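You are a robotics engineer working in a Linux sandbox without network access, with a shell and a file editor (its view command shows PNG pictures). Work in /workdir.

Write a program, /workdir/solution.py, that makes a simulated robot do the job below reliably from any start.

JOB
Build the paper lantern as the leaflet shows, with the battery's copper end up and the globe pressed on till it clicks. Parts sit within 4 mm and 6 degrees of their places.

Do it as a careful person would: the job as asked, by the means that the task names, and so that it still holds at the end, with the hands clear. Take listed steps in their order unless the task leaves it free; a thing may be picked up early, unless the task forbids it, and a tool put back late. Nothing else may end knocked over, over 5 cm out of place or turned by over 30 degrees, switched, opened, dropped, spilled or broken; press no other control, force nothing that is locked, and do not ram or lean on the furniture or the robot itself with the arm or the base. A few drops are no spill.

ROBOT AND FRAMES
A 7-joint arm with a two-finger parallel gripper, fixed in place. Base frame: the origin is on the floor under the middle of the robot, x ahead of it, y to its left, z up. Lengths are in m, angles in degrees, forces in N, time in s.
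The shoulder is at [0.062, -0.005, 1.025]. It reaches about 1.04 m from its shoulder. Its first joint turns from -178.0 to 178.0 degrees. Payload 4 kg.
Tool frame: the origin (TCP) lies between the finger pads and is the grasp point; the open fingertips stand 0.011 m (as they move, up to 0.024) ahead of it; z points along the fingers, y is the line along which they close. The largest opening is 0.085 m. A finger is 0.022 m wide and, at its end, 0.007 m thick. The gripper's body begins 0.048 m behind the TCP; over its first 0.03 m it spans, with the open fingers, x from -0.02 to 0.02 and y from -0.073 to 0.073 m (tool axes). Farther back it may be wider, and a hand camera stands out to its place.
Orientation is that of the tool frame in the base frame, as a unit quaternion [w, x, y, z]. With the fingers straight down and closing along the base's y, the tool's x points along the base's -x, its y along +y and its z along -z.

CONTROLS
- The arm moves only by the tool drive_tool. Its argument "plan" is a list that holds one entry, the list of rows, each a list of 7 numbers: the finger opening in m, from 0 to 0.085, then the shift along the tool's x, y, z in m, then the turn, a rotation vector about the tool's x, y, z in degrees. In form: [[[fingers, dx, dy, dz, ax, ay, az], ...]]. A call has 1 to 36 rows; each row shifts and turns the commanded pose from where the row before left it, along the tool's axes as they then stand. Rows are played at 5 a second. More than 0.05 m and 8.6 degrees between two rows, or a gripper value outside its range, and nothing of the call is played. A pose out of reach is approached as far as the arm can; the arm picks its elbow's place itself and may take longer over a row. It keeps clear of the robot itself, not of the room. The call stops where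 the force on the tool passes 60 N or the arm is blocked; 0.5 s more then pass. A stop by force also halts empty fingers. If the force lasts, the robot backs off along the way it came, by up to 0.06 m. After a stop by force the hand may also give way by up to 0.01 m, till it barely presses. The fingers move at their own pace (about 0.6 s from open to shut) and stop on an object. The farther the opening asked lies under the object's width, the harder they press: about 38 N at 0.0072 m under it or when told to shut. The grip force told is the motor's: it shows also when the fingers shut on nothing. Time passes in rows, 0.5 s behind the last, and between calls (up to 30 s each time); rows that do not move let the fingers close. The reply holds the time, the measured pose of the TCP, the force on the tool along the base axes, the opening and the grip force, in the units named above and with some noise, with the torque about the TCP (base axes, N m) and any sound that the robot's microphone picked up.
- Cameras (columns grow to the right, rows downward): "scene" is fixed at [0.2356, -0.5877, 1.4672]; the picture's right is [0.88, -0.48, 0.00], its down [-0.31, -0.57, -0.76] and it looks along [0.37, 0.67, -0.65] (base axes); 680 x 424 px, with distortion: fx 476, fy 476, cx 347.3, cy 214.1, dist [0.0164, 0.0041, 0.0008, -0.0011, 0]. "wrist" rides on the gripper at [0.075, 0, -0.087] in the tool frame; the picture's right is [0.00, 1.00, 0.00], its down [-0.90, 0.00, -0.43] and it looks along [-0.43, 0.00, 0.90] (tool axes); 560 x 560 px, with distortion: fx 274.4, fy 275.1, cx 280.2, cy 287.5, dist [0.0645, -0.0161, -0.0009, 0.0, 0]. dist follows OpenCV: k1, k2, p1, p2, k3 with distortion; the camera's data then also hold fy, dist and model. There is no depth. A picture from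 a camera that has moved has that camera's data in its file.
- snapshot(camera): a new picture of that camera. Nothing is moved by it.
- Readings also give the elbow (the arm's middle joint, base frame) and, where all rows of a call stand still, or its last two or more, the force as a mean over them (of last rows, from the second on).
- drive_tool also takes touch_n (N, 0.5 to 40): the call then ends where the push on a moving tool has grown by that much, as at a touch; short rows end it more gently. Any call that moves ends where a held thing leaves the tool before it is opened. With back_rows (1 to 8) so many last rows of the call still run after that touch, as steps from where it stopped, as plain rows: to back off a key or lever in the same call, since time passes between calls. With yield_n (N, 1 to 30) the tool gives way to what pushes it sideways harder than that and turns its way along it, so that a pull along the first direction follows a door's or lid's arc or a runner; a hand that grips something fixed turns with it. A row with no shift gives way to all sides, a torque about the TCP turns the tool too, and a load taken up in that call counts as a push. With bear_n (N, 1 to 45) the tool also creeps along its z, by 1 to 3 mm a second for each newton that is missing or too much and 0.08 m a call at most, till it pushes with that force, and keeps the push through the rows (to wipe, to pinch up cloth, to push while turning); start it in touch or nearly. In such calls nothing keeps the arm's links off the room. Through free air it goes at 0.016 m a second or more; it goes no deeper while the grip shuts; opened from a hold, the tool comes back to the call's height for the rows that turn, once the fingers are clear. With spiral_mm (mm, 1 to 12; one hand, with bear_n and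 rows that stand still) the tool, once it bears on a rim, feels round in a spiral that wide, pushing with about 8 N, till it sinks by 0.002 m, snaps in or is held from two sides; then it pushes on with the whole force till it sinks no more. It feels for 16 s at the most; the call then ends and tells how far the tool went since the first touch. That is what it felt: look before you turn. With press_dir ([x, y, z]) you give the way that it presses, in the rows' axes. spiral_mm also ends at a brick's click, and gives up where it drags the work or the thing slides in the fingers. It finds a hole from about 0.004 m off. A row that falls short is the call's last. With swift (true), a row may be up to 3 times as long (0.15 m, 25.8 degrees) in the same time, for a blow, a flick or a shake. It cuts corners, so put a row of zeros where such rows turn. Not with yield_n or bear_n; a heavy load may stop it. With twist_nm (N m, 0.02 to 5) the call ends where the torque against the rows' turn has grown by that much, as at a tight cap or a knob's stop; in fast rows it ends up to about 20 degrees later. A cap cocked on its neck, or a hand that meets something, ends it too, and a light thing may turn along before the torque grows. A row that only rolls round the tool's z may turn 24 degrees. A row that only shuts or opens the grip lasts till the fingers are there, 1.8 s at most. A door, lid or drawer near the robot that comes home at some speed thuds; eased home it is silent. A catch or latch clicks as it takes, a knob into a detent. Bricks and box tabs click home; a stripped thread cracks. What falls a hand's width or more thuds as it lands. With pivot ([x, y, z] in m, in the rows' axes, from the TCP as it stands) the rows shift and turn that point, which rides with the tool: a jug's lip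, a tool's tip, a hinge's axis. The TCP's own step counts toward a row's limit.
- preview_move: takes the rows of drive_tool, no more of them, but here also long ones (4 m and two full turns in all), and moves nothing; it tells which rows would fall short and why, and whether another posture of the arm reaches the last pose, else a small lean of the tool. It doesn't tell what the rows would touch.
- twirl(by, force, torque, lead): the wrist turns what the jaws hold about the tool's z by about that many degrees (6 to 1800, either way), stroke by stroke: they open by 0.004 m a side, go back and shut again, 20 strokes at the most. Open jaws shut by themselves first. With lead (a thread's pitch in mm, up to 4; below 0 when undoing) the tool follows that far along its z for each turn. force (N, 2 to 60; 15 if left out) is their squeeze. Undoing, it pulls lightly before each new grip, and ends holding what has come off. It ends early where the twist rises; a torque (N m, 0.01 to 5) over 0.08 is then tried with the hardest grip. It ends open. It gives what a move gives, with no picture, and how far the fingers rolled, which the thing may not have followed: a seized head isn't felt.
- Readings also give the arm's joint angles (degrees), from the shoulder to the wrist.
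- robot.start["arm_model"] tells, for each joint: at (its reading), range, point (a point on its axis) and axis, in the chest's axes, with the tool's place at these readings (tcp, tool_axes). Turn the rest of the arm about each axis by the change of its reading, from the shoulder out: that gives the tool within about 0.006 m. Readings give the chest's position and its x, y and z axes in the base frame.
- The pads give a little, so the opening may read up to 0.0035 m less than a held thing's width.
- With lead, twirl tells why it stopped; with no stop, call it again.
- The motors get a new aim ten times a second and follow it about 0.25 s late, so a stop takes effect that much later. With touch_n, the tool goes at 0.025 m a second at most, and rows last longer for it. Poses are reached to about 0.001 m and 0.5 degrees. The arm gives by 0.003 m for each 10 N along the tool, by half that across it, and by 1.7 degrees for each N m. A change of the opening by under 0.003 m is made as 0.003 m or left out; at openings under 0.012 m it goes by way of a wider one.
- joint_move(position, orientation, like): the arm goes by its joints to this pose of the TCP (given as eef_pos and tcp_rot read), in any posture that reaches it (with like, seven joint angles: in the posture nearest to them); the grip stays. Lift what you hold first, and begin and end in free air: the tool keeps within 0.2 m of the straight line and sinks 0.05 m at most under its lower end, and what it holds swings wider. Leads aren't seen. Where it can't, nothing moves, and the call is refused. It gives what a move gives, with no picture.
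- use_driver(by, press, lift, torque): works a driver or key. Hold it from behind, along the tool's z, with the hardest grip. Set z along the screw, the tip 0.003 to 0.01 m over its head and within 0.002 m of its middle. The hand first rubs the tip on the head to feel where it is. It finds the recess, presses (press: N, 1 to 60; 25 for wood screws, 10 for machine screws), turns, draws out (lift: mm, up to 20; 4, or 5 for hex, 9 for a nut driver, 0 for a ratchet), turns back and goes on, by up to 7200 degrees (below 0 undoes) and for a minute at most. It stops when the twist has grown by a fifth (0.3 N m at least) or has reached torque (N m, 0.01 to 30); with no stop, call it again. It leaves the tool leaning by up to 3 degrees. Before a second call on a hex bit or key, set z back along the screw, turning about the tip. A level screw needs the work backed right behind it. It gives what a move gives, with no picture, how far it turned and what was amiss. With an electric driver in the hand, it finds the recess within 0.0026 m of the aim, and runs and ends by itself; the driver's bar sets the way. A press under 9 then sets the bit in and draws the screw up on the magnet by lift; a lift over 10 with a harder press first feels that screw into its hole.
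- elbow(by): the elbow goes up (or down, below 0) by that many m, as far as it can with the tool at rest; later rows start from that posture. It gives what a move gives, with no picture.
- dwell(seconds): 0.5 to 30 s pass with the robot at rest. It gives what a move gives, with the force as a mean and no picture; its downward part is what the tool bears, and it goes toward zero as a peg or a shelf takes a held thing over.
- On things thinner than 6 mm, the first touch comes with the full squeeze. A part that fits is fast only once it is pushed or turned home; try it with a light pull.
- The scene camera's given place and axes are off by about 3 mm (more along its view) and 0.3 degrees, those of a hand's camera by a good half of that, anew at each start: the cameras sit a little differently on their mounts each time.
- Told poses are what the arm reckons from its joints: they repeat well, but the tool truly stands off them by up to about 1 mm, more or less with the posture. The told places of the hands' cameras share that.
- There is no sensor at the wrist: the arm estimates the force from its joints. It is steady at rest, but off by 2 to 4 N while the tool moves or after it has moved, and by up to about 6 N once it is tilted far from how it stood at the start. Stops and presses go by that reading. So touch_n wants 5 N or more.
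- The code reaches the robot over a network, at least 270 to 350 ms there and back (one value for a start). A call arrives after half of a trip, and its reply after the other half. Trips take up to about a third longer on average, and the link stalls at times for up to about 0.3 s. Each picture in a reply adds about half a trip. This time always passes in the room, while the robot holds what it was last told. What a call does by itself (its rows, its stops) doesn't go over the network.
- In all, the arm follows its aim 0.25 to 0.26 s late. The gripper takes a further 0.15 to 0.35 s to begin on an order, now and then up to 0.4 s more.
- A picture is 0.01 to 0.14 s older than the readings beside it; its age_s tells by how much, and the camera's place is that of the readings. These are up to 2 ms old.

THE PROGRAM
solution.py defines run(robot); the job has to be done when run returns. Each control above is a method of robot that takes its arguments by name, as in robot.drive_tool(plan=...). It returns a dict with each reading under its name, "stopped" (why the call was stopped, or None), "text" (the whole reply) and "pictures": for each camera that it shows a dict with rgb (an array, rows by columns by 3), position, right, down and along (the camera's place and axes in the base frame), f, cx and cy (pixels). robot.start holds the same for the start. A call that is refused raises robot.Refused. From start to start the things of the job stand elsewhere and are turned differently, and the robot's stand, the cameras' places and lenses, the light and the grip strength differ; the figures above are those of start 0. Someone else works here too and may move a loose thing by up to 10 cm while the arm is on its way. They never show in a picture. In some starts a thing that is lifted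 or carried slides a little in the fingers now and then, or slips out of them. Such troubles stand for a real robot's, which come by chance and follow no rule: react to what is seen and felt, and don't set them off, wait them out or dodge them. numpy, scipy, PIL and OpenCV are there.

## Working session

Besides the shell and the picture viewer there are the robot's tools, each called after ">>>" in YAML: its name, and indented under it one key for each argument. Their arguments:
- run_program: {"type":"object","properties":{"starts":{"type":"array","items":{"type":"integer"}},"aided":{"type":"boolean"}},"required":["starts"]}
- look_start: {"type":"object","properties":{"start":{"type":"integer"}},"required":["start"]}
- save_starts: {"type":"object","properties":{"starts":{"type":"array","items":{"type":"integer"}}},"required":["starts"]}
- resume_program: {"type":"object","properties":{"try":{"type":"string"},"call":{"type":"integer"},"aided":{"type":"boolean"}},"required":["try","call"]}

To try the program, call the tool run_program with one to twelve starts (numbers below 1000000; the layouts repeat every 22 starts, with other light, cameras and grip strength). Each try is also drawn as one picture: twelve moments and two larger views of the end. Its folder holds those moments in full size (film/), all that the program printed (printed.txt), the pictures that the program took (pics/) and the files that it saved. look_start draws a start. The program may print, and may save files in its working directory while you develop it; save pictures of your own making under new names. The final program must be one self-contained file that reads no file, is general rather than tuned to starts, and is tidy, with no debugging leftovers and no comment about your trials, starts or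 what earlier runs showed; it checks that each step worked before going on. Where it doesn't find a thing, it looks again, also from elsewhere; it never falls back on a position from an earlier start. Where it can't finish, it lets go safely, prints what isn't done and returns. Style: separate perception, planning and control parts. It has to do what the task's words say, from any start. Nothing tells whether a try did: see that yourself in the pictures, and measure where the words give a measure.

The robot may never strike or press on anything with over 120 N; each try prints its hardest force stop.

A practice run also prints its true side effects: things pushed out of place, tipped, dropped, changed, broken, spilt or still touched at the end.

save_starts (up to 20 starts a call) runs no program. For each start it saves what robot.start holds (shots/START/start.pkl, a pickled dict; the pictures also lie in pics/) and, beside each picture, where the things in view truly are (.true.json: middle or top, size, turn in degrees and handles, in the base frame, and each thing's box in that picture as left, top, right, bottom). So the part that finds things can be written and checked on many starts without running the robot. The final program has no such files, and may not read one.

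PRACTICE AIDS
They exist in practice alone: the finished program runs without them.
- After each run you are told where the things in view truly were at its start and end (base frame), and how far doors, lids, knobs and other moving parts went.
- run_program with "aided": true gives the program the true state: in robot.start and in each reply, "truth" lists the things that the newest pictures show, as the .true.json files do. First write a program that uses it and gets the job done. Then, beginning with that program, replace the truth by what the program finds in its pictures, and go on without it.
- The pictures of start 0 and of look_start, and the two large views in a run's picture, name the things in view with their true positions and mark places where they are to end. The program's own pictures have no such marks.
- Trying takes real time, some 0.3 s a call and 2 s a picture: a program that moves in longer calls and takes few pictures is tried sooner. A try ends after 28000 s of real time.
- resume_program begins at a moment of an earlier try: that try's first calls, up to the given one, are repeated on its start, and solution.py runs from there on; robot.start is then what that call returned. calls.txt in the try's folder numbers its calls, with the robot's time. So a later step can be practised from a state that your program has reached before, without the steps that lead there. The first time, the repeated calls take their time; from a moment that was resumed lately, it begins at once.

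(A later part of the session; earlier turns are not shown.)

```bash
cd /workdir && cat src/c_vision.py
```

```text
# ======================================================================================
# Perception
# ======================================================================================

def ramp(values, zero, one):
    return np.clip((values - zero) / (one - zero), 0, 1)


class Camera:
    """Where the wrist camera sits on the tool: as the robot tells it, and as calibrated."""

    def __init__(self, picture, tool):
        self.told = inverse(tool) @ self.told_pose(picture)
        self.drift = np.zeros(3)
        self.error = np.eye(4)

    @staticmethod
    def told_pose(picture):
        matrix = pose(picture["position"])
        matrix[:3, :3] = Rotation.from_matrix(np.c_[picture["right"], picture["down"], picture["along"]]).as_matrix()
        return matrix

    @property
    def mount(self):
        return self.told @ self.error

    def tie_to_tool(self, views):
        """Splits the told offset from the tool into the part that turns with it and the part that does not."""
        rows = np.vstack([np.c_[view.reading[:3, :3], np.eye(3)] for view in views] + [0.05 * np.eye(6)[3:]])
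        offsets = np.concatenate([view.told[:3, 3] - view.reading[:3, 3] for view in views] + [np.zeros(3)])
        self.told[:3, 3], self.drift = np.split(np.linalg.lstsq(rows, offsets, rcond=None)[0], 2)
        turns = Rotation.from_matrix([view.reading[:3, :3].T @ view.told[:3, :3] for view in views])
        self.told[:3, :3] = turns.mean().as_matrix()


class View:
    """One picture of the wrist camera, with what is needed to compare models with it."""

    def __init__(self, picture, camera, reading, opening):
        self.camera, self.reading, self.told = camera, reading, Camera.told_pose(picture)
        self.fingers = hand_shape(opening)
        self.focal = np.array([picture["f"], picture.get("fy", picture["f"])])
        self.centre = np.array([picture["cx"], picture["cy"]])
        self.lens = np.array(picture.get("dist", np.zeros(5)))
        self.image = picture["rgb"].astype(np.float32)
        self.light = cv2.GaussianBlur(255 * (self.image / 255) ** 1.8, (0, 0), 0.6)
        self.size = np.array(self.image.shape[1::-1])
        self.cache = {}
        self.locate()

    def locate(self):
        """Works out where the camera and the tool were, by the camera's present calibration."""
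        self.tool = pose(-self.camera.drift) @ self.told @ inverse(self.camera.told)
        self.pose = self.tool @ self.camera.mount
        self.eye = self.pose[:3, 3]

    def cover(self, held):
        """Takes note of a held thing, which hides what is behind it."""
        self.fingers = self.fingers.holding([held])

    def project(self, points):
        """Pixels of these points; those behind the camera fall far outside the picture."""
        local = ((points - self.eye).reshape(-1, 3) @ self.pose[:3, :3]).astype(np.float32).reshape(points.shape)
        flat = np.clip(local[..., :2] / np.maximum(local[..., 2:], 1e-4), -1.3, 1.3)
        x, y = flat[..., 0], flat[..., 1]
        k1, k2, p1, p2, k3 = self.lens
        r2 = x * x + y * y
        radial = 1 + r2 * (k1 + r2 * (k2 + r2 * k3))
        bent = np.stack([x * radial + 2 * p1 * x * y + p2 * (r2 + 2 * x * x),
                         y * radial + 2 * p2 * x * y + p1 * (r2 + 2 * y * y)], -1)
        return np.where(local[..., 2:] > 0.01, bent * self.focal + self.centre, -1000)

    def rays(self, pixels):
        """Directions, in the base frame, of these pixels."""
        flat = cv2.undistortPoints(((pixels - self.centre) / self.focal)[:, None], np.eye(3), self.lens)[:, 0]
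        return np.c_[flat, np.ones(len(flat))] @ self.pose[:3, :3].T

    def sample(self, layer, pixels):
        """A layer's values at these pixels, 0 outside the picture."""
        pixels = np.clip(np.rint(pixels).astype(int), 0, self.size - 1)
        return layer[pixels[..., 1], pixels[..., 0]]

    def remembered(self, key, make):
        if key not in self.cache:
            self.cache[key] = make()
        return self.cache[key]

    @property
    def open_sight(self):
        """1 where the picture looks past the hand, 0 on the hand and on the border."""
        def make():
            columns, rows = np.arange(2, self.size[0], 4), np.arange(2, self.size[1], 4)
            far = self.eye + self.rays(grid(columns, rows)[:, :2])
            covered = Thing(self.fingers, self.tool).hides(self.eye, far).reshape(len(columns), -1).T
            layer = cv2.resize(1 - covered.astype(np.float32), tuple(self.size), interpolation=cv2.INTER_NEAREST)
            return cv2.erode(layer, np.ones((7, 7)), borderValue=0)
        return self.remembered("open sight", make)

    def colour(self, name):
        """How well each pixel fits a colour (0 to 1), taking the bare table for neutral."""
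        def make():
            logs = np.log(cv2.GaussianBlur(self.image, (0, 0), 1.1) + 12)
            shades = np.dstack([logs.mean(2), logs[..., 0] - logs[..., 2], logs[..., 0] + logs[..., 2] - 2 * logs[..., 1]])
            seen = shades[::4, ::4][self.open_sight[::4, ::4] > 0]
            seen = seen[seen[:, 1] < np.percentile(seen[:, 1], 60)]
            light, warmth, pink = np.moveaxis(shades - np.median(seen[seen[:, 0] > np.median(seen[:, 0])], 0), 2, 0)
            neutral = ramp(np.abs(warmth - 0.05), 0.35, 0.2)
            return {"pale": ramp(light, -0.85, -0.5) * neutral * ramp(pink, 0.12, 0.06),
                    "white": ramp(light, -0.45, -0.15) * neutral,
                    "dark": np.maximum(ramp(light, -0.5, -0.85), ramp(pink, 0.06, 0.12)) * ramp(warmth, 0.9, 0.65),
                    "black": ramp(light, -0.8, -1.2),
                    "warm": ramp(warmth, 0.15, 0.4) * ramp(light, -1.6, -1.1),
                    "brass": ramp(warmth, 0.35, 0.65) * ramp(pink, -0.15, -0.35),
                    "wood": np.maximum(ramp(warmth, 0.25, 0.5), ramp(light, -1.0, -1.4)),
                    "blue": ramp(warmth, -0.15, -0.4),
                    "vivid": np.maximum(ramp(warmth, -0.5, -0.8), ramp(np.abs(pink), 0.6, 0.9))}
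        return self.remembered("colours", make)[name]

    def grain(self, blur):
        """The edges' strength and doubled direction, as a complex layer, smeared by blur pixels."""
        def make():
            soft = np.sqrt(cv2.GaussianBlur(self.image, (0, 0), 0.85) + 12)
            slope = cv2.Scharr(soft, -1, 1, 0) / 32 + 1j * cv2.Scharr(soft, -1, 0, 1) / 32
            field = (slope * slope).sum(2) / ((np.abs(slope) ** 2).sum(2) + 0.25 ** 2)
            return cv2.GaussianBlur(field.real, (0, 0), blur) + 1j * cv2.GaussianBlur(field.imag, (0, 0), blur)
        return self.remembered(("grain", blur), make)

    def seams(self, smear):
        """How clearly a thin dark line runs across each pixel (0 to 1), smeared by so many rows."""
        def make():
            light = np.log(cv2.GaussianBlur(self.image.mean(2), (5, 3), 1.2, sigmaY=0.5) + 12)
            depth = np.minimum(np.roll(light, 2, 0), np.roll(light, -2, 0)) - light
            return cv2.dilate(ramp(depth, 0.01, 0.045), np.ones((1 + 2 * smear, 1)))
        return self.remembered(("seams", smear), make)

    def outline(self, thing, others=()):
        """The edge points of a thing that this view shows: places, pixels, normals in the picture, weights."""
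        eye = self.eye
        points, pieces = thing.edges(eye)
        pixels = self.project(points)
        along = (self.project(points + pieces / 20) - pixels) * 20
        keep = ((pixels > 4) & (pixels < self.size - 5)).all(1)
        for other in (thing, Thing(self.fingers, self.tool), *others):
            if keep.any() and other.near_sight(eye, points[keep]):
                keep[keep] = ~other.hides(eye, points[keep])
        stretch = np.linalg.norm(along[keep], axis=1, keepdims=True) + 1e-9
        return points[keep], pixels[keep], along[keep][:, ::-1] * [-1, 1] / stretch, np.minimum(1, stretch[:, 0] / 2)

    def shows(self, thing):
        """Whether enough of a thing is in sight to judge it."""
        return self.outline(thing)[3].sum() > 20

    def nearest_edges(self, pixels, normals, reach):
        """How far along its normal the nearest clear edge lies from each pixel, and its contrast."""
        offsets = np.arange(-reach - 1, reach + 1.01, 0.5)
        lines = pixels[:, None] + offsets[:, None] * normals[:, None]
        sideways = (normals[:, ::-1] * [-1, 1])[:, None]
        profile = sum(cv2.remap(self.light, (lines + side * sideways).astype(np.float32), None, cv2.INTER_CUBIC,
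                                borderMode=cv2.BORDER_REPLICATE) for side in (-1, 0, 1)) / 3
        slope = np.linalg.norm(profile[:, 2:] - profile[:, :-2], axis=2)
        before, here, after, offsets = slope[:, :-2], slope[:, 1:-1], slope[:, 2:], offsets[2:-2]
        peaks = here * ((here >= before) & (here > after))
        best = np.arange(len(pixels)), np.argmax(np.sqrt(peaks) * np.exp(-0.5 * (offsets / reach) ** 2), 1)
        bend = np.minimum(before - 2 * here + after, -1e-6)[best]
        contrast = peaks[best] / (1.8 * (profile.mean((1, 2)).clip(2) / 255) ** 0.45)
        return offsets[best[1]] + np.clip(0.25 * (before - after)[best] / bend, -0.5, 0.5), contrast

    def equations(self, thing, others, reach):
        """For each edge point: its place, its pixel error, the error's slope against a shift, and a weight."""
        points, pixels, normals, weights = self.outline(thing, others)
        if not len(points):
            return points, np.zeros(0), points, weights
        errors, contrast = self.nearest_edges(pixels, normals, reach)
        moved = self.project(points[:, None] + np.eye(3) * 0.1 * MM) - pixels[:, None]
        return points, errors, (moved * normals[:, None]).sum(2) / (0.1 * MM), weights * ramp(contrast, 2.5, 10)


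def twist_rows(points, slopes, frame):
    """Slopes of pixel errors against shifts along, and turns (per degree) about, a frame's axes."""
    axes = frame[:3, :3]
    return np.c_[slopes @ axes, np.radians(np.cross(points - frame[:3, 3], slopes) @ axes)]


def twist_of(matrix):
    return np.r_[matrix[:3, 3], turn_of(matrix)]


def robust_step(rows, errors, weights, spread, so_far, reach):
    """The change that best removes the errors, ignoring outliers and keeping within the expected spread."""
    change, prior = np.zeros(len(spread)), np.diag(spread ** -2.0)
    for scale in (reach, reach / 2, reach / 4, reach / 4):
        weighted = rows.T * weights / (1 + ((errors - rows @ change) / scale) ** 2)
        change = np.linalg.solve(weighted @ rows + prior, weighted @ errors - prior @ so_far)
    return change


def refine(thing, views, spread, others=(), pivot=None, expected=None):
    """The thing, moved so that its edges fit the views.

    spread tells how far it may be from the expected pose: along (mm) and about (degrees) the axes
    of pivot, a frame given in the thing's own.
    """
    pivot = np.eye(4) if pivot is None else pivot
    home = inverse((thing.pose if expected is None else expected) @ pivot)
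    spread = np.array(spread) * [MM, MM, MM, 1, 1, 1]
    for reach in (2.5, 2, 2, 1.5, 1.5):
        points, errors, slopes, weights = map(np.concatenate, zip(*(v.equations(thing, others, reach) for v in views)))
        weights = weights * 0.1 / (0.25 + (slopes ** 2).sum(1) * (0.3 * MM) ** 2)       # the model's errors do not average out
        frame = thing.pose @ pivot
        change = robust_step(twist_rows(points, slopes, frame), errors, weights, spread, twist_of(home @ frame), reach)
        thing = thing.at(frame @ pose(change[:3], change[3:]) @ inverse(pivot))
    return thing


def calibrate(camera, thing, views):
    """Finds the camera's mounting error from views of one level thing; returns the thing, refitted."""
    camera.tie_to_tool(views)
    camera.error = np.eye(4)
    spread = np.array([0.02, 0.02, 0.01, 0.01, 0.01, 5, 0.003, 0.003, 0.005, 0.4, 0.4, 0.4])
    home = inverse(thing.pose)
    for reach in (6, 5, 4, 3, 2, 2, 1.5, 1.5):
        rows, errors, weights = [], [], []
        for view in views:
            view.locate()
            points, error, slopes, weight = view.equations(thing, (), reach)
            rows.append(np.c_[twist_rows(points, slopes, thing.pose), -twist_rows(points, slopes, view.pose)])
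            errors.append(error)
            weights.append(weight)
        so_far = np.r_[twist_of(home @ thing.pose), twist_of(camera.error)]
        change = robust_step(*map(np.concatenate, (rows, errors, weights)), spread, so_far, reach)
        thing = thing.at(thing.pose @ pose(change[:3], change[3:6]))
        camera.error = camera.error @ pose(change[6:9], change[9:])
    for view in views:
        view.locate()
    return thing


def edge_match(thing, views, others=(), shifts=np.zeros((1, 3)), step=0.0006):
    """How well the thing's edges lie on the views' edges (-1 to 1), for each shift of it."""
    total, count = np.zeros(len(shifts)), 8.0
    for view in views:
        points, _, normals, weights = view.outline(thing, others)
        skip = 1 + len(points) * len(shifts) // 15000
        points, normals, weights = points[::skip], normals[::skip], weights[::skip] * skip
        smear = 0.6 * step * view.focal[0] / length(thing.place - view.eye)
        grain = view.sample(view.grain(0.5 if smear < 0.8 else 1.2 if smear < 1.8 else 2.4),
                            view.project(points + shifts[:, None]))
        total += (grain * (normals @ [1, -1j]) ** 2).real @ weights
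        count += weights.sum()
    return total / count


def colour_share(name, points, views):
    """For each point, the mean fit to a colour in the views that show it, and the number of these views."""
    agree, seen = 0.0, 0.0
    for view in views:
        pixels = view.project(points)
        sight = view.sample(view.open_sight, pixels)
        agree, seen = agree + sight * view.sample(view.colour(name), pixels), seen + sight
    return agree / np.maximum(seen, 1), seen


def colour_match(thing, views, shifts=np.zeros((1, 3))):
    """How well the thing's coloured spots agree with the views (0 to 1), for each shift of it."""
    product, (first_name, first_spots) = np.ones(len(shifts)), thing.stance.spots[0]
    hopeful = colour_share(first_name, carry(thing.pose, first_spots[[0, len(first_spots) // 2]]) + shifts[:, None], views)[0].max(1) > 0.1
    for name, spots in thing.stance.spots:
        share, seen = colour_share(name, carry(thing.pose, spots) + shifts[hopeful, None], views)
        product[hopeful] *= 0.05 + 0.95 * (share * seen).sum(1) / (seen.sum(1) + 0.2 * len(spots))
        hopeful &= product >= 0.1 * product[hopeful].max(initial=0)
    return hopeful * product ** (1 / len(thing.stance.spots))


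def best_nearby(thing, views, others, turns, shifts, step, doubts=0.0):
    """The best match among these changes of the thing's pose (in its own frame), each with all the shifts.

    doubts, by turn and shift, are taken off the scores.
    """
    scores = np.array([edge_match(thing.at(thing.pose @ turn), views, others, shifts, step) for turn in turns]) - doubts
< truncated lines 280-336 >
...).astype(np.uint8).reshape(len(xs), len(ys))
        _, labels, sizes, _ = cv2.connectedComponentsWithStats(cv2.morphologyEx(pale, cv2.MORPH_OPEN, np.ones((3, 3))))
        large = (pale > 0) & (labels > 0) & (sizes[labels, cv2.CC_STAT_AREA] > 250)
        if not large.any():
            raise Trouble("the table is not to be seen")
        super().__init__(cells[large.ravel()])

    def places(self, step):
        places = grid(0.62 + steps(0.4, step), steps(0.65, step), [self.height])
        return places[self.margin(places) > -0.05]


def search(shape, views, table, others=(), count=6):
    """The best place of a shape that rests on the table in any of its attitudes, and its score."""
    step = np.clip(shape.radius / 5, 0.005, 0.010)
    reach = 0.035 if shape in (POST_RACK, PANEL_RACK) else 1.5 * step
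    places, best = table.places(step), (None, 0.0)
    for other in others:
        places = places[other.distance(places + UP * 0.013) > 0.008]
    for attitude in [attitude for stance in shape.stances for attitude in stance.attitudes]:
        turns = [spin(angle) @ attitude for angle in shape.headings(attitude, 1.5 * step)]
        scores = np.array([colour_match(Thing(shape, turn), views, places) for turn in turns])
        if len(turns) == 1:     # a round thing shows little colour from above, but its outline is quickly tried
            hopeful = np.flatnonzero(scores[0] > 0.5 * scores.max())
            for some in np.array_split(hopeful, 1 + len(hopeful) // 150):
                outline = edge_match(Thing(shape, pose(places[some[0]]) @ turns[0]), views, (), places[some] - places[some[0]], step)
                scores[0, some] += outline.clip(0)
        for _ in range(count):
            turn, index = np.unravel_index(scores.argmax(), scores.shape)
            swing = 180 / max(shape.folds, 2) if attitude[2, 2] > 0.99 else 20
            thing, score = settle(Thing(shape, pose(places[index]) @ turns[turn]), views, others, reach, swing)
            if 0.25 < score < 0.6:
                thing, score = max((thing, score), settle(thing, views, others, reach, swing), key=lambda entry: entry[1])
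            best = max(best, (thing, score * colour_match(thing, views)[0] ** 0.5), key=lambda entry: entry[1])
            scores[:, np.linalg.norm(places - places[index], axis=1) < reach + step] = 0
            if best[1] > 0.53:
                return best
    return best


def find_bottles(views, table):
    """Other people's things near the work, told by their vivid colours."""
    places = table.places(0.01)
    shares = [colour_share("vivid", places + UP * height, views) for height in (0.02, 0.05, 0.08)]
    vivid = np.min([share * (seen > 0) for share, seen in shares], 0)
    places, bottles = places[vivid > 0.55], []
    while len(places):
        near = np.linalg.norm(places[:, None] - places, axis=2) < 0.025
        index = near.sum(1).argmax()
        if near[index].sum() < 4:
            break
        bottles.append(Thing(BOTTLE, pose(places[near[index]].mean(0))))
        places = places[bottles[-1].distance(places) > 0.002]
    return bottles


def fit_standing(part, views, others):
    """The best fit of a post or panel that stands in a slot, where a panel can lean, and its score."""
    pivot, shifts = seat_at(0, 0, 10), grid(steps(0.002, 0.0005), steps(0.002, 0.0005))
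    leans = [pivot @ pose(turn=(lean, 0, 0)) @ inverse(pivot) for lean in steps(6.5 * (part.shape is PANEL), 0.3)]
    start = best_nearby(part, views, others, leans, shifts, 0.0006, 30 * np.linalg.norm(shifts, axis=1))
    fit = refine(start, views, (0.7, 0.7, 0.3, 0.5 if part.shape is PANEL else 0.1, 0.1, 1), others, pivot)
    return fit, edge_match(fit, views, others)[0]


def fit_perched(part, views, others):
    """The best fit of a part that may have caught on the rim of its seat (where it is given), and its score."""
    tilts = [(0, 0), (4, 0), (-4, 0), (0, 4), (0, -4)]
    turns = [pose(turn=(*tilt, 0)) @ spin(angle) for tilt in tilts for angle in steps(6, 2)]
    shifts = grid(steps(0.003, 0.0015), steps(0.003, 0.0015), np.arange(0.003, 0.013, 0.0015))
    fit = refine(best_nearby(part, views, others, turns, shifts, 0.0015), views, (1.5, 1.5, 1.5, 1.5, 1.5, 1.5), others)
    return fit, edge_match(fit, views, others)[0]


def held_match(thing, view, shifts=np.zeros((1, 3)), step=0.0006):
    """How well the edges and the seams of a held thing fit a view, for each shift of it."""
    seams = view.sample(view.seams(round(step / 0.0006)), view.project(carry(thing.pose, thing.shape.seams) + shifts[:, None]))
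    return edge_match(thing, [view], (), shifts, step) + 0.12 * seams.sum(1)


def fit_held(held, expected, view):
    """The best fit of a held thing (placed in the tool frame), its score, and whether it has slid between the pads.

    It may have shifted along the pads, most likely downward, and turned as far as its play allows.
    """
    tool, thing, play = view.tool, held.at(view.tool @ expected), np.array(held.shape.play)
    pivot, sinking = inverse(expected) @ pose((0, 0, 0.012)), tool[:3, ::2] @ (-thing.pose[:3, 2] @ tool[:3, ::2])
    ways = np.array([np.cross(tool[:3, 1], sinking), tool[:3, 1], sinking / length(sinking)])
    turn, turn_reach, offset, reach = np.zeros(3), play, np.array([0, 0, 0.006]), np.array([0.006, 0, 0.0072])
    for step in (0.0012, 0.0006):
        angle = np.degrees(step / held.shape.radius)
        angles = turn + grid(*(steps(most, angle) for most in turn_reach))
        offsets = offset + grid(*(steps(most, step) for most in reach))
        turned = [thing.pose @ pivot @ pose(turn=(roll, swing, 0)) @ inverse(pivot) @ spin(twist) for roll, swing, twist in angles]
        doubts = (np.minimum(25 * np.abs(offsets), [0.08, 0, 0.04]).sum(1)
                  + np.minimum(np.abs(angles) @ [0.01, 0.025, 0.005], 0.12)[:, None])
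        scores = np.array([held_match(thing.at(each), view, offsets @ ways, step) for each in turned]) - doubts
        row, place = np.unravel_index(scores.argmax(), scores.shape)
        turn, turn_reach, offset, reach = angles[row], np.minimum(play, angle), offsets[place], step * np.array([1, 0.5, 1.5])
    fits = [refine(thing.at(start), [view], (shift, 0.3, shift, *(0.3 + share * play[:2]), 0.5 + play[2] / 8), (), pivot)
            for start, shift, share in ((thing.pose, 0.5, 0.06), (pose(offset @ ways) @ turned[row], 1.2, 0.15))]
    stayed, slid = (held_match(fit, view)[0] for fit in fits)
    distance, angle = gap(thing.pose @ pivot, fits[1].pose @ pivot)
    better = bool(slid > stayed + 0.01 + 0.75 * doubts[row, place])
    return held.at(inverse(tool) @ fits[better].pose), max(stayed, slid), better and (distance > 0.0016 or angle > 1.6)


class Member(Thing):
    """A part in the lantern, placed in the base's frame: where it is (pose) and where it belongs (seat)."""

    def __init__(self, shape, seat):
        super().__init__(shape, seat)
        self.seat = seat


class Scene:
    """What is known to be where: the lantern as far as it is built, the loose parts and the things to keep off."""

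    def __init__(self):
        self.table, self.lantern = None, Thing(BASE.holding([]), pose(UP * ROUGH_TABLE))
        self.loose, self.stands, self.bottles = [], [], []
        self.footprints = np.zeros((0, 3))      # where things have stood, so that there surely is table

    def begin(self, table, base):
        self.table, self.lantern.pose = table, base.pose

    def things(self, *without):
        return [thing for thing in (self.lantern, *self.loose, *self.stands, *self.bottles) if thing not in without]

    def open_seats(self, joint):
        """The seats of this kind of part, in the base's frame, that are still empty."""
        taken = [member.seat for member in self.built(joint.shape)]
        return [seat for seat in joint.seats if all(gap(seat, other)[0] > 0.01 for other in taken)]

    def waiting(self, shape):
        return [part for part in self.loose if part.shape is shape]

    def built(self, shape):
        return [member for member in self.lantern.shape.members if member.shape is shape]

    def lacking(self, held=None):
        """The kinds of parts of which one is neither in the lantern, nor in the hand, nor known to lie anywhere."""
        return [joint.shape for joint in LEAFLET if len(joint.seats) > len(self.built(joint.shape))
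                + len(self.waiting(joint.shape)) + (held is not None and held.shape is joint.shape)]

    def update(self, views):
        """Checks all things against views of the whole table, and forgets those that are not where they were."""
        self.bottles = find_bottles(views, self.table)
        if not self.confirm(self.lantern, views):
            found, score = search(self.lantern.shape, views, self.table)
            if score > SURE:
                self.lantern.pose = min(BASE.twins(found.pose), key=lambda twin: gap(twin, self.lantern.pose)[1])
        for things in (self.stands, self.loose):
            things[:] = [thing for thing in things if self.confirm(thing, views) or not any(view.shows(thing) for view in views)]

    def seek(self, views, held):
        """Searches for the parts that are lacking: in the seats that are next, and on the table, the large ones first."""
        joint = next((joint for joint in LEAFLET if self.open_seats(joint)), None)
        for seat in self.open_seats(joint) if joint else ():
            if joint.shape in self.lacking(held) and (self.loose or self.lantern.shape.members):
                self.seek_in_seat(Member(joint.shape, seat), views)
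        for shape in (FRAME, LID, PANEL, POST, HOLDER, GLOBE, BATTERY):
            if shape in RACKS and shape in self.lacking(held):
                self.seek_in_stand(shape, views)
            if shape in self.lacking(held) and shape is not PANEL:
                thing, score = search(shape, views, self.table, self.things())
                if score > SURE + 0.06 * (shape is POST):
                    self.loose.append(thing)
        self.footprints = np.vstack([self.footprints] + [thing.skin() for thing in self.things()])

    def seek_in_seat(self, member, views):
        is_home, perched = self.judge(member, views)
        if is_home and self.confirm_member(member, views) > SURE + 0.12:
            self.lantern.shape.members.append(member)
        elif perched:
            self.loose.append(perched)

    def stand_for(self, shape):
        return next((stand for stand in self.stands if stand.shape is RACKS[shape][0]), None)

    def empty_slots(self, shape):
        """The poses in which a post or a panel would stand in the slots in which none is known."""
        stand = shape in RACKS and self.stand_for(shape)
        slots = [stand.pose @ seat_at(x, 0, 6) @ spin(RACKS[shape][2]) for x in SLOTS] if stand else []
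        return [slot for slot in slots if all(gap(slot, part.pose)[0] > 0.015 for part in self.waiting(shape))]

    def seek_in_stand(self, shape, views):
        if not self.stand_for(shape):
            stand, rack, _ = RACKS[shape]
            found, score = max((search(model, views, self.table, self.things()) for model in (rack, stand)[:1 + bool(self.built(shape))]),
                               key=lambda entry: entry[1])
            if score > SURE:
                self.stands.append(Thing(stand, found.pose))
        parts = [Thing(shape, slot) for slot in self.empty_slots(shape)]
        self.loose += parts
        self.loose = [part for part in self.loose if part not in parts or self.confirm(part, views, True)]

    def confirm(self, part, views, any_way_round=False):
        """Refits a thing near where it was, a post with its grooves any way round if asked. False if it is not there."""
        turns = [np.eye(4)]
        if any_way_round and part.shape is POST:
            end_for_end = [] if part.is_upright else [pose(2 * POST.middle, (180, 0, 0))]
            turns = [flip @ spin(angle) for flip in turns + end_for_end for angle in QUARTERS]
        fitter = fit_standing if part.shape in RACKS and part.is_upright else fit_resting
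        fit, score = max((fitter(part.at(part.pose @ turn), views, self.things(part)) for turn in turns), key=lambda entry: entry[1])
        if score > SURE:
            part.pose = fit.pose
        return score > SURE

    def beside(self, member):
        """All the things but this part of the lantern."""
        rest = BASE.holding(other for other in self.lantern.shape.members if other is not member)
        return [Thing(rest, self.lantern.pose), *self.things(self.lantern)]

    def confirm_member(self, member, views):
        """Refits a part in the lantern. Returns its score, 0 if it is not in its place."""
        base, others = self.lantern.pose, self.beside(member)
        shifts = grid(steps(0.0015, 0.0005), steps(0.0015, 0.0005))
        start = best_nearby(member.at(base @ member.pose), views, others, [np.eye(4)], shifts, 0.0006, 50 * np.linalg.norm(shifts, axis=1))
        fit = refine(start, views, (0.5, 0.5, 0.3, 0.3, 0.3, 1), others, expected=base @ member.seat)
        distance, angle = gap(base @ member.seat, fit.pose)
        score = edge_match(fit, views, others)[0]
        if score < SURE or distance > 0.003 or angle > 4:
            return 0.0
        member.pose = inverse(base) @ fit.pose
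        return score

    def judge(self, member, views):
        """Whether a part is seen to sit home, and the part as it lies if it is rather seen to be caught on the rim."""
        home, score = member.at(self.lantern.pose @ member.seat), self.confirm_member(member, views)
        if member.shape in (FRAME, LID):        # the others go in so deep that it is felt
            fit, other_score = fit_perched(home, views, self.beside(member))
            if other_score > max(score + 0.06, SURE + 0.1) and fit.middle[2] > home.middle[2] + 0.002:
                return False, fit
        return score > 0, None

    def guides(self, joint, seat):
        """The parts in the lantern that guide another one into this seat."""
        return [member for member in self.built(joint.guide) if length((member.seat - seat)[:2, 3]) < 0.09]

    def mouth(self, joint, seat):
        """The seat in the base frame, shifted and turned as far as the tops of its guides are off their places."""
        guides = self.guides(joint, seat)
        if not guides:
            return self.lantern.pose @ seat
        rim = circle(joint.guide.halves[:, 0].max(), 2 * joint.guide.middle[2])
        due, true = (np.vstack([carry(at, rim) for at in poses]) @ [1, 1j, 0]
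                     for poses in ([guide.seat for guide in guides], [guide.pose for guide in guides]))
        turn = np.angle(np.vdot(due - due.mean(), true - true.mean()))
        shift = true.mean() - due.mean() * np.exp(1j * turn)
        return self.lantern.pose @ pose((shift.real, shift.imag, 0), (0, 0, np.degrees(turn))) @ seat
```

```bash
cd /workdir && sed -n 276,340p src/c_vision.py; cat src/d_plan.py src/e_control.py
```

```text
    doubts, by turn and shift, are taken off the scores.
    """
    scores = np.array([edge_match(thing.at(thing.pose @ turn), views, others, shifts, step) for turn in turns]) - doubts
    turn, shift = np.unravel_index(scores.argmax(), scores.shape)
    return thing.at(pose(shifts[shift]) @ thing.pose @ turns[turn])


SURE = 0.36                             # the least score of a thing that is really there
ROUGH_TABLE = 0.74                      # the table's height, till it has been measured


def upright_pivot(thing):
    """The frame, in the thing's own, that has its middle for origin and the base frame's axes."""
    return inverse(thing.pose) @ pose(thing.middle)


def settle(thing, views, others=(), reach=0.008, swing=8.0):
    """The best fit of a thing that rests on the table within reach and swing of this pose, and its score."""
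    if thing.shape.folds == 0 and abs(thing.pose[2, 2]) > 0.99:
        swing = 0
    clearest = sorted(views, key=lambda view: -view.outline(thing, others)[3].sum())[:5]
    while reach > 0.003:
        pivot, step = upright_pivot(thing), np.clip(reach / 6, 0.0015, 0.005)
        angle = np.degrees(step / thing.shape.radius)
        turns = [pivot @ spin(turn) @ inverse(pivot) for turn in steps(swing, angle)]
        thing = best_nearby(thing, clearest, others, turns, grid(steps(reach, step), steps(reach, step)), step)
        reach, swing = 1.5 * step, min(swing, angle)
    thing = refine(thing, views, (3, 3, 0.3, 0.01, 0.01, 3), others, upright_pivot(thing))
    return thing, edge_match(thing, views, others)[0]


def fit_resting(thing, views, others):
    """The fit of a thing on the table, and its score. It has stayed put unless a place nearby fits clearly better."""
    shifts = grid(steps(0.0015, 0.0005), steps(0.0015, 0.0005))
    start = best_nearby(thing, views, others, [np.eye(4)], shifts, 0.0006, 30 * np.linalg.norm(shifts, axis=1))
    stayed = refine(start, views, (0.7, 0.7, 0.3, 0.01, 0.01, 1), others, upright_pivot(thing), thing.pose)
    score = edge_match(stayed, views, others)[0]
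    moved, moved_score = settle(thing, views, others) if score < 0.6 else (stayed, score)
    return (moved, moved_score) if moved_score > score + 0.1 else (stayed, score)


class Area:
    """The convex hull of some points, seen from above."""

    def __init__(self, points):
        self.sides = ConvexHull(points[:, :2]).equations

    def margin(self, points):
        """How far each point lies inside."""
        return -(points[:, :2] @ self.sides[:, :2].T + self.sides[:, 2]).max(1)


class Table(Area):
    """The table's top: its height, and its rough outline as the hull of the large pale areas at that height."""

    def __init__(self, views, height):
        self.height = height
        xs, ys = 0.65 + steps(0.45, 0.005), steps(0.75, 0.005)
        cells = grid(xs, ys, [height])
        pale = (colour_share("pale", cells, views)[0] > 0.7).astype(np.uint8).reshape(len(xs), len(ys))
        _, labels, sizes, _ = cv2.connectedComponentsWithStats(cv2.morphologyEx(pale, cv2.MORPH_OPEN, np.ones((3, 3))))
        large = (pale > 0) & (labels > 0) & (sizes[labels, cv2.CC_STAT_AREA] > 250)
        if not large.any():
            raise Trouble("the table is not to be seen")
# ======================================================================================
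# Planning
# ======================================================================================

def line(start, end, step, turn):
    distance, angle = gap(start, end)
    count = max(1, int(np.ceil(max(distance / step, angle / turn))))
    return [blend(start, end, (index + 1) / count) for index in range(count)]


class Reach:
    """The arm as two links and a ball wrist, with the elbow up."""

    def __init__(self, start):
        model, chest = start["arm_model"], np.array(start["chest position"])
        shoulder, elbow, wrist = (np.array(model["point"][index]) for index in (1, 3, 5))
        self.shoulder = chest + [*model["point"][0][:2], shoulder[2]]
        self.upper, self.fore, self.hand = length(elbow - shoulder), length(wrist - elbow), length(model["tcp"] - wrist)
        self.limits = np.array(model["range"])

    def wrist(self, tool):
        return tool[:3, 3] - self.hand * tool[:3, 2] - self.shoulder

    def slack(self, tool):
        """By how much the arm could stretch farther."""
        return self.upper + self.fore - length(self.wrist(tool))

    def joints(self, tool):
        wrist = self.wrist(tool)
        bend = np.arccos(np.clip((wrist @ wrist - self.upper ** 2 - self.fore ** 2) / (2 * self.upper * self.fore), -1, 1))
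        dip = np.arctan2(np.hypot(*wrist[:2]), wrist[2]) - np.arctan2(self.fore * np.sin(bend),
                                                                     self.upper + self.fore * np.cos(bend))
        local = (spin(bearing(wrist)) @ pose(turn=(0, np.degrees(dip + bend), 0)))[:3, :3].T @ tool[:3, :3]
        twist, nod, roll = bearing(local[:, 2]), lean_of(local), bearing(local[2] * [-1, 1, 1])
        return np.array([bearing(wrist), np.degrees(dip), 0, np.degrees(bend), -twist, nod, wrapped(180 - roll)])

    def strain(self, tool):
        """How awkward a pose is for the arm: 0 in comfort, infinite out of reach."""
        slack, wrist = self.slack(tool), self.wrist(tool)
        if slack < 0.012 or np.hypot(*wrist[:2]) < 0.2 or length(wrist) < 0.27:
            return np.inf
        twist, nod, roll = np.abs(self.joints(tool)[4:])
        if nod > 108 or nod < 15 or roll > 160 or twist > 120:
            return np.inf
        excesses = np.array([0.05 - slack, 0.28 - np.hypot(*wrist[:2]), roll - 110, 30 - nod, twist - 90])
        return excesses.clip(0) @ [12, 4, 0.01, 0.03, 0.01]

    def within(self, tool, slack=0.015):
        """The pose, drawn toward the robot or pushed from it as far as the arm needs."""
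        wrist = self.wrist(tool)
        radius = np.hypot(*wrist[:2])
        farthest = np.sqrt(max((self.upper + self.fore - slack) ** 2 - wrist[2] ** 2, 0.04))
        return pose(wrist * [1, 1, 0] * (np.clip(radius, 0.2, farthest) / radius - 1)) @ tool


class Grasp:
    """The tool's pose in a part's frame, and the part's width there."""

    def __init__(self, hold, width):
        self.hold, self.width = hold, width
        self.opening = width + 0.014


@functools.lru_cache(None)
def hand_skin(opening):
    return np.vstack([hand_shape(opening).skin(), WRIST.skin()])


class Planner:
    """Chooses grasps, places and ways that the arm can reach and that keep clear of things."""

    def __init__(self, reach, scene):
        self.reach, self.scene = reach, scene

    @staticmethod
    def clearance(points, things, limit=0.03):
        """The least distance between the points and the things, counted up to limit."""
        least = limit
        for thing in things:
            near = points[np.linalg.norm(points[:, :2] - thing.middle[:2], axis=1) < 1.5 * thing.shape.radius + limit]
            near = near[near[:, 2] < thing.place[2] + 0.2 + limit]
            least = thing.distance(near).min(initial=least) if len(near) else least
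        return least

    def ceiling(self):
        """The height above which nothing is in the way."""
        return max(self.scene.lantern.place[2] + 0.156, self.scene.lantern.skin()[:, 2].max()) + 0.02

    def climb(self, tool, body, ceiling):
        """The poses from tool straight up, as far as the reach lets it be straight, till the body is over the ceiling."""
        rise = max(0.0, ceiling - carry(tool, body)[:, 2].min())
        return [self.reach.within(raised(tool, height)) for height in np.linspace(0, rise, 2 + int(rise / 0.02))[1:]]

    def route(self, start, end, body):
        """The poses from start up and across, and those down to end. The wrist rolls the way that its range allows."""
        ceiling = self.ceiling()
        up, down = self.climb(start, body, ceiling), self.climb(end, body, ceiling)[::-1]
        first, last = up[-1], down[0]
        headings = [bearing(self.reach.wrist(tool)) + wrapped(bearing(tool[:, 1]) + 90 - bearing(self.reach.wrist(tool)))
                    for tool in (first, last)]
        rest = [tool.copy() for tool in (first, last)]
        for tool, heading in zip(rest, headings):
            tool[:3, :3] = spin(-heading)[:3, :3] @ tool[:3, :3]
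        distance, angle = gap(*rest)
        count, across = 1 + int(max(distance / 0.035, (angle + abs(headings[1] - headings[0])) / 7)), []
        for share in np.linspace(0, 1, count + 1)[1:-1]:
            tool = blend(*rest, share)
            tool[:3, :3] = spin(np.interp(share, (0, 1), headings))[:3, :3] @ tool[:3, :3]
            across.append(self.reach.within(raised(tool, max(0.0, ceiling - carry(tool, body)[:, 2].min()))))
        return up + across + down[:1], down[1:] + [end]

    def viewpoint(self, place, turn=0.0, height=0.26):
        """A pose from which the camera sees a place, from about that height above the table."""
        heading = bearing(place - self.reach.shoulder) + turn
        tool = pointing((*place[:2], self.scene.table.height + height - 0.09), heading, 10)
        return self.reach.within(pose(tool[:3, 0] * [-0.05, -0.05, 0]) @ tool, 0.04)

    def grasps(self, part):
        """All the grasps of a part that come from above and keep the fingertips off the table, as (cost, grasp)."""
        found, backs = [], (0.0, 0.003, 0.006) if part.is_upright else (0.0, 0.003, 0.006, 0.009, 0.013)
        for frame, width in part.stance.grips:
            if abs((part.pose @ frame)[2, 1]) > 0.2:
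                continue
            tips = grid((-0.0115, 0.0115), (-width / 2 - 0.015, width / 2 + 0.015), [fingertip(width)])
            for tilt, back in itertools.product(range(-180, 180, 5), backs):
                hold = frame @ pose(turn=(0, tilt, 0)) @ pose((0, 0, 0.011 - fingertip(width) - back))
                if (part.pose @ hold)[2, 2] < -0.3 and carry(part.pose @ hold, tips)[:, 2].min() > self.scene.table.height + 0.002:
                    found.append((60 * back, Grasp(hold, width)))
        return found

    def awkwardness(self, tool):
        tilt = 180 - lean_of(tool)
        return self.reach.strain(tool) + tilt / 40 + (tilt / 60) ** 2 if tilt < 67 else np.inf

    def crowding(self, tool, opening, load, others, ceiling):
        """The cost of coming near other things on the way down to a pose, infinite if there is no way."""
        hand = hand_skin(round(opening, 3))
        if carry(tool, hand)[:, 2].min() < self.scene.table.height + 0.002:
            return np.inf
        cost, lantern = 0.0, [thing for thing in others if thing is self.scene.lantern]
        others = [thing for thing in others if thing not in lantern]
        for step in [tool] + self.climb(tool, np.vstack([hand, load]), ceiling):
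            aside = length(step[:2, 3] - tool[:2, 3])
            room = self.clearance(carry(step, hand), others)
            if aside > 0.0005:
                room = min(room, self.clearance(carry(step, load), others + lantern) + 0.002)
            if room < 0.003 or self.clearance(carry(step, hand), lantern) < 0.001:
                return np.inf
            cost = max(cost, 70 * (0.015 - room) + 10 * aside)
        return cost

    def best_seat(self, part, grasp, seats, ceiling, budget=np.inf):
        """The cheapest of these (cost, pose) seats for a part held by this grasp, as (cost, pose)."""
        load, best = carry(inverse(grasp.hold), part.shape.skin()), (budget, None)
        options = [(cost + self.awkwardness(seat @ grasp.hold), seat) for cost, seat in seats]
        for cost, seat in sorted(options, key=lambda entry: entry[0])[:40]:
            if cost >= best[0]:
                break
            cost += self.crowding(seat @ grasp.hold, grasp.opening, load, self.scene.things(part), ceiling)
            best = (cost, seat) if cost < best[0] else best
        return best

    def transfer(self, part, seats):
        """The best grasp for bringing a part to one of these (cost, pose) seats, or None."""
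        ceiling, best, best_cost = self.ceiling(), None, np.inf
        options = [(cost + self.awkwardness(part.pose @ grasp.hold), grasp) for cost, grasp in self.grasps(part)]
        for cost, grasp in sorted(options, key=lambda entry: entry[0]):
            if cost >= best_cost:
                break
            if part.shape.distance(carry(grasp.hold, hand_skin(round(grasp.opening, 3)))).min() < 0.001:
                continue
            load = carry(inverse(grasp.hold), part.shape.skin())
            cost += self.crowding(part.pose @ grasp.hold, grasp.opening, load, self.scene.things(part), ceiling)
            if cost < best_cost:
                more, seat = self.best_seat(part, grasp, seats, ceiling, best_cost - cost)
                if seat is not None:
                    best, best_cost = grasp, cost + more
        return best

    def free_spots(self, part, room, keep_free=(), count=14):
        """Places on the table with this much room round them, as (cost, place), well apart from each other."""
        places = self.scene.table.places(0.01)
        spans = np.linalg.norm((places - self.reach.shoulder)[:, :2], axis=1)
        free = np.min([thing.distance(places + UP * 0.012) for thing in (*self.scene.things(part), *keep_free)], 0)
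        costs = 20 * np.maximum(0, room + 0.04 - free) + 2 * np.abs(spans - 0.53) + 0.5 * np.abs(places[:, 1])
        costs[(free < room) | (Area(self.scene.footprints).margin(places) < room / 2) | (spans > 0.68)] = np.inf
        spots = []
        while len(spots) < count and costs.min() < np.inf:
            spots.append((costs.min(), places[costs.argmin()]))
            costs[np.linalg.norm(places - spots[-1][1], axis=1) < 0.045] = np.inf
        return spots

    def standing_seats(self, part):
        """Ways to stand a part on the table, as (cost, pose), off the base's way to the building place."""
        lantern, room = self.scene.lantern, 1.2 * part.shape.halves[:, :2].max() + 0.018
        way = [lantern.at(step) for step in line(lantern.pose, self.building_place(part), 0.02, 10)]
        return [(cost, pose(place) @ spin(angle)) for cost, place in self.free_spots(part, room, way) for angle in ALL_ROUND]

    def lying_seats(self, part):
        """Ways to lay a lying part elsewhere, as (cost, pose), by how well it can then be taken for standing it up."""
        halfway = [(cost, grasp) for cost, grasp in self.grasps(part) if abs(lean_of(grasp.hold) - 130) < 1]
        halfway = [grasp for cost, grasp in halfway if cost == min(cost for cost, _ in halfway)]
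        centred, ceiling, seats = pose(-np.r_[part.middle[:2], self.scene.table.height]) @ part.pose, self.ceiling(), []
        spots = self.free_spots(part, part.shape.radius + 0.015, count=5)
        for (cost, place), angle, grasp in itertools.product(spots, range(0, 360, 30), halfway):
            seats.append(self.best_seat(part, grasp, [(cost, pose(place) @ spin(angle) @ centred)], ceiling))
        return [(cost, seat) for cost, seat in seats if seat is not None]

    def building_place(self, *ignored):
        """Where to slide the lantern so that the arm reaches over all its seats."""
        lantern, others = self.scene.lantern, self.scene.things(self.scene.lantern, *ignored)
        outline = np.array([(x, y, 12) for x in steps(78, 6) for y in steps(78, 6) if max(abs(x), abs(y)) > 77]) * MM
        room_now, options = self.clearance(carry(lantern.pose, outline), others), []
        for shift, turn in itertools.product(grid(steps(0.25, 0.01), steps(0.12, 0.01)), steps(24, 12)):
            span = length((lantern.place + shift - self.reach.shoulder)[:2])
            if 0.42 < span:
                options.append((30 * max(0.0, span - 0.565) + length(shift) + abs(turn) / 600, shift, turn))
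        best, best_cost, firm = lantern.pose, np.inf, Area(self.scene.footprints)
        for cost, shift, turn in sorted(options, key=lambda entry: entry[0]):
            if cost >= best_cost:
                break
            target = pose(shift) @ lantern.pose @ spin(turn)
            points = carry(target, outline)
            cost += 12 * (0.03 - self.clearance(points, others))
            if cost < best_cost and firm.margin(points).min() > -0.03 and all(
                    self.clearance(carry(step, outline), others) > min(0.008, room_now - 0.001)
                    for step in line(lantern.pose, target, 0.01, 5)[::-1]):
                best, best_cost = target, cost
        return best


# ======================================================================================
# Control
# ======================================================================================

class Arm:
    """Moves the tool and keeps track of the pose that it was last told to take (aim)."""

    def __init__(self, robot):
        self.robot = robot
        self._note(robot.start)
        self.aim, self.width = self.pose.copy(), min(0.085, self.opening)
        self.camera = Camera(robot.start["pictures"]["wrist"], self.pose)

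    def _note(self, reply):
        w, x, y, z = reply["tcp_rot"]
        self.pose = pose(reply["eef_pos"], np.degrees(Rotation.from_quat([x, y, z, w]).as_rotvec()))
        self.opening, self.force = reply["opening"], np.array(reply["force"])
        self.joints, self.text, self.stopped = np.array(reply["joint angles"]), reply["text"], reply["stopped"]

    def _call(self, name, **arguments):
        try:
            return getattr(self.robot, name)(**arguments)
        except self.robot.Refused as refusal:
            raise Trouble(f"the robot refused a move ({refusal})") from refusal

    def follow(self, path, rest=0, **options):
        """Plays these poses, one a row, and then rests for so many rows. False if it ended early."""
        path = [step for a, b in zip([self.aim, *path], path) for step in line(a, b, 0.045, 8)] + [path[-1]] * rest
        for first in range(0, len(path), 36):
            part = [self.aim] + path[first:first + 36]
            rows = [[self.width, *map(float, twist_of(inverse(a) @ b))] for a, b in zip(part, part[1:])]
            self._note(self._call("drive_tool", plan=[rows], **options))
            if self.stopped or "out of reach" in self.text:
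                passed = [blend(a, b, share) for a, b in zip(part, part[1:]) for share in np.linspace(0, 1, 9)]
                self.aim = min(passed, key=lambda other: np.dot(gap(other, self.pose), (1, 0.002)))
                return False
            self.aim = part[-1]
        return True

    def move(self, target, step=0.03, turn=6.0, rest=0, **options):
        """Goes straight to a pose, by at most step and turn a row."""
        return self.follow(line(self.aim, target, step, turn), rest, **options)

    def jump(self, target, like):
        """Goes to a pose by the joints, into the posture like."""
        x, y, z, w = map(float, Rotation.from_matrix(target[:3, :3]).as_quat())
        self._note(self._call("joint_move", position=target[:3, 3].tolist(), orientation=[w, x, y, z], like=like.tolist()))
        self.aim = self.pose.copy() if self.stopped else target

    def grip(self, width):
        self.width = float(width)
        self.follow([self.aim])

    def look(self):
        picture = self._call("snapshot", camera="wrist")["pictures"]["wrist"]
        return View(picture, self.camera, self.pose, self.opening)

    def anchor(self):
        """Takes the pose that the free tool has come to rest in for its aim, since the two drift apart."""
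        self.aim = self.pose.copy()

    @property
    def lag(self):
        """How far the tool stands above its aim, held up by what it bears on."""
        return self.pose[2, 3] - self.aim[2, 3]

    @property
    def swivel(self):
        """How far the elbow has drifted to one side."""
        return abs(self.joints[2])

    @property
    def clicked(self):
        return any(sound in self.text.partition("heard:")[2] for sound in ("snap", "click"))
```

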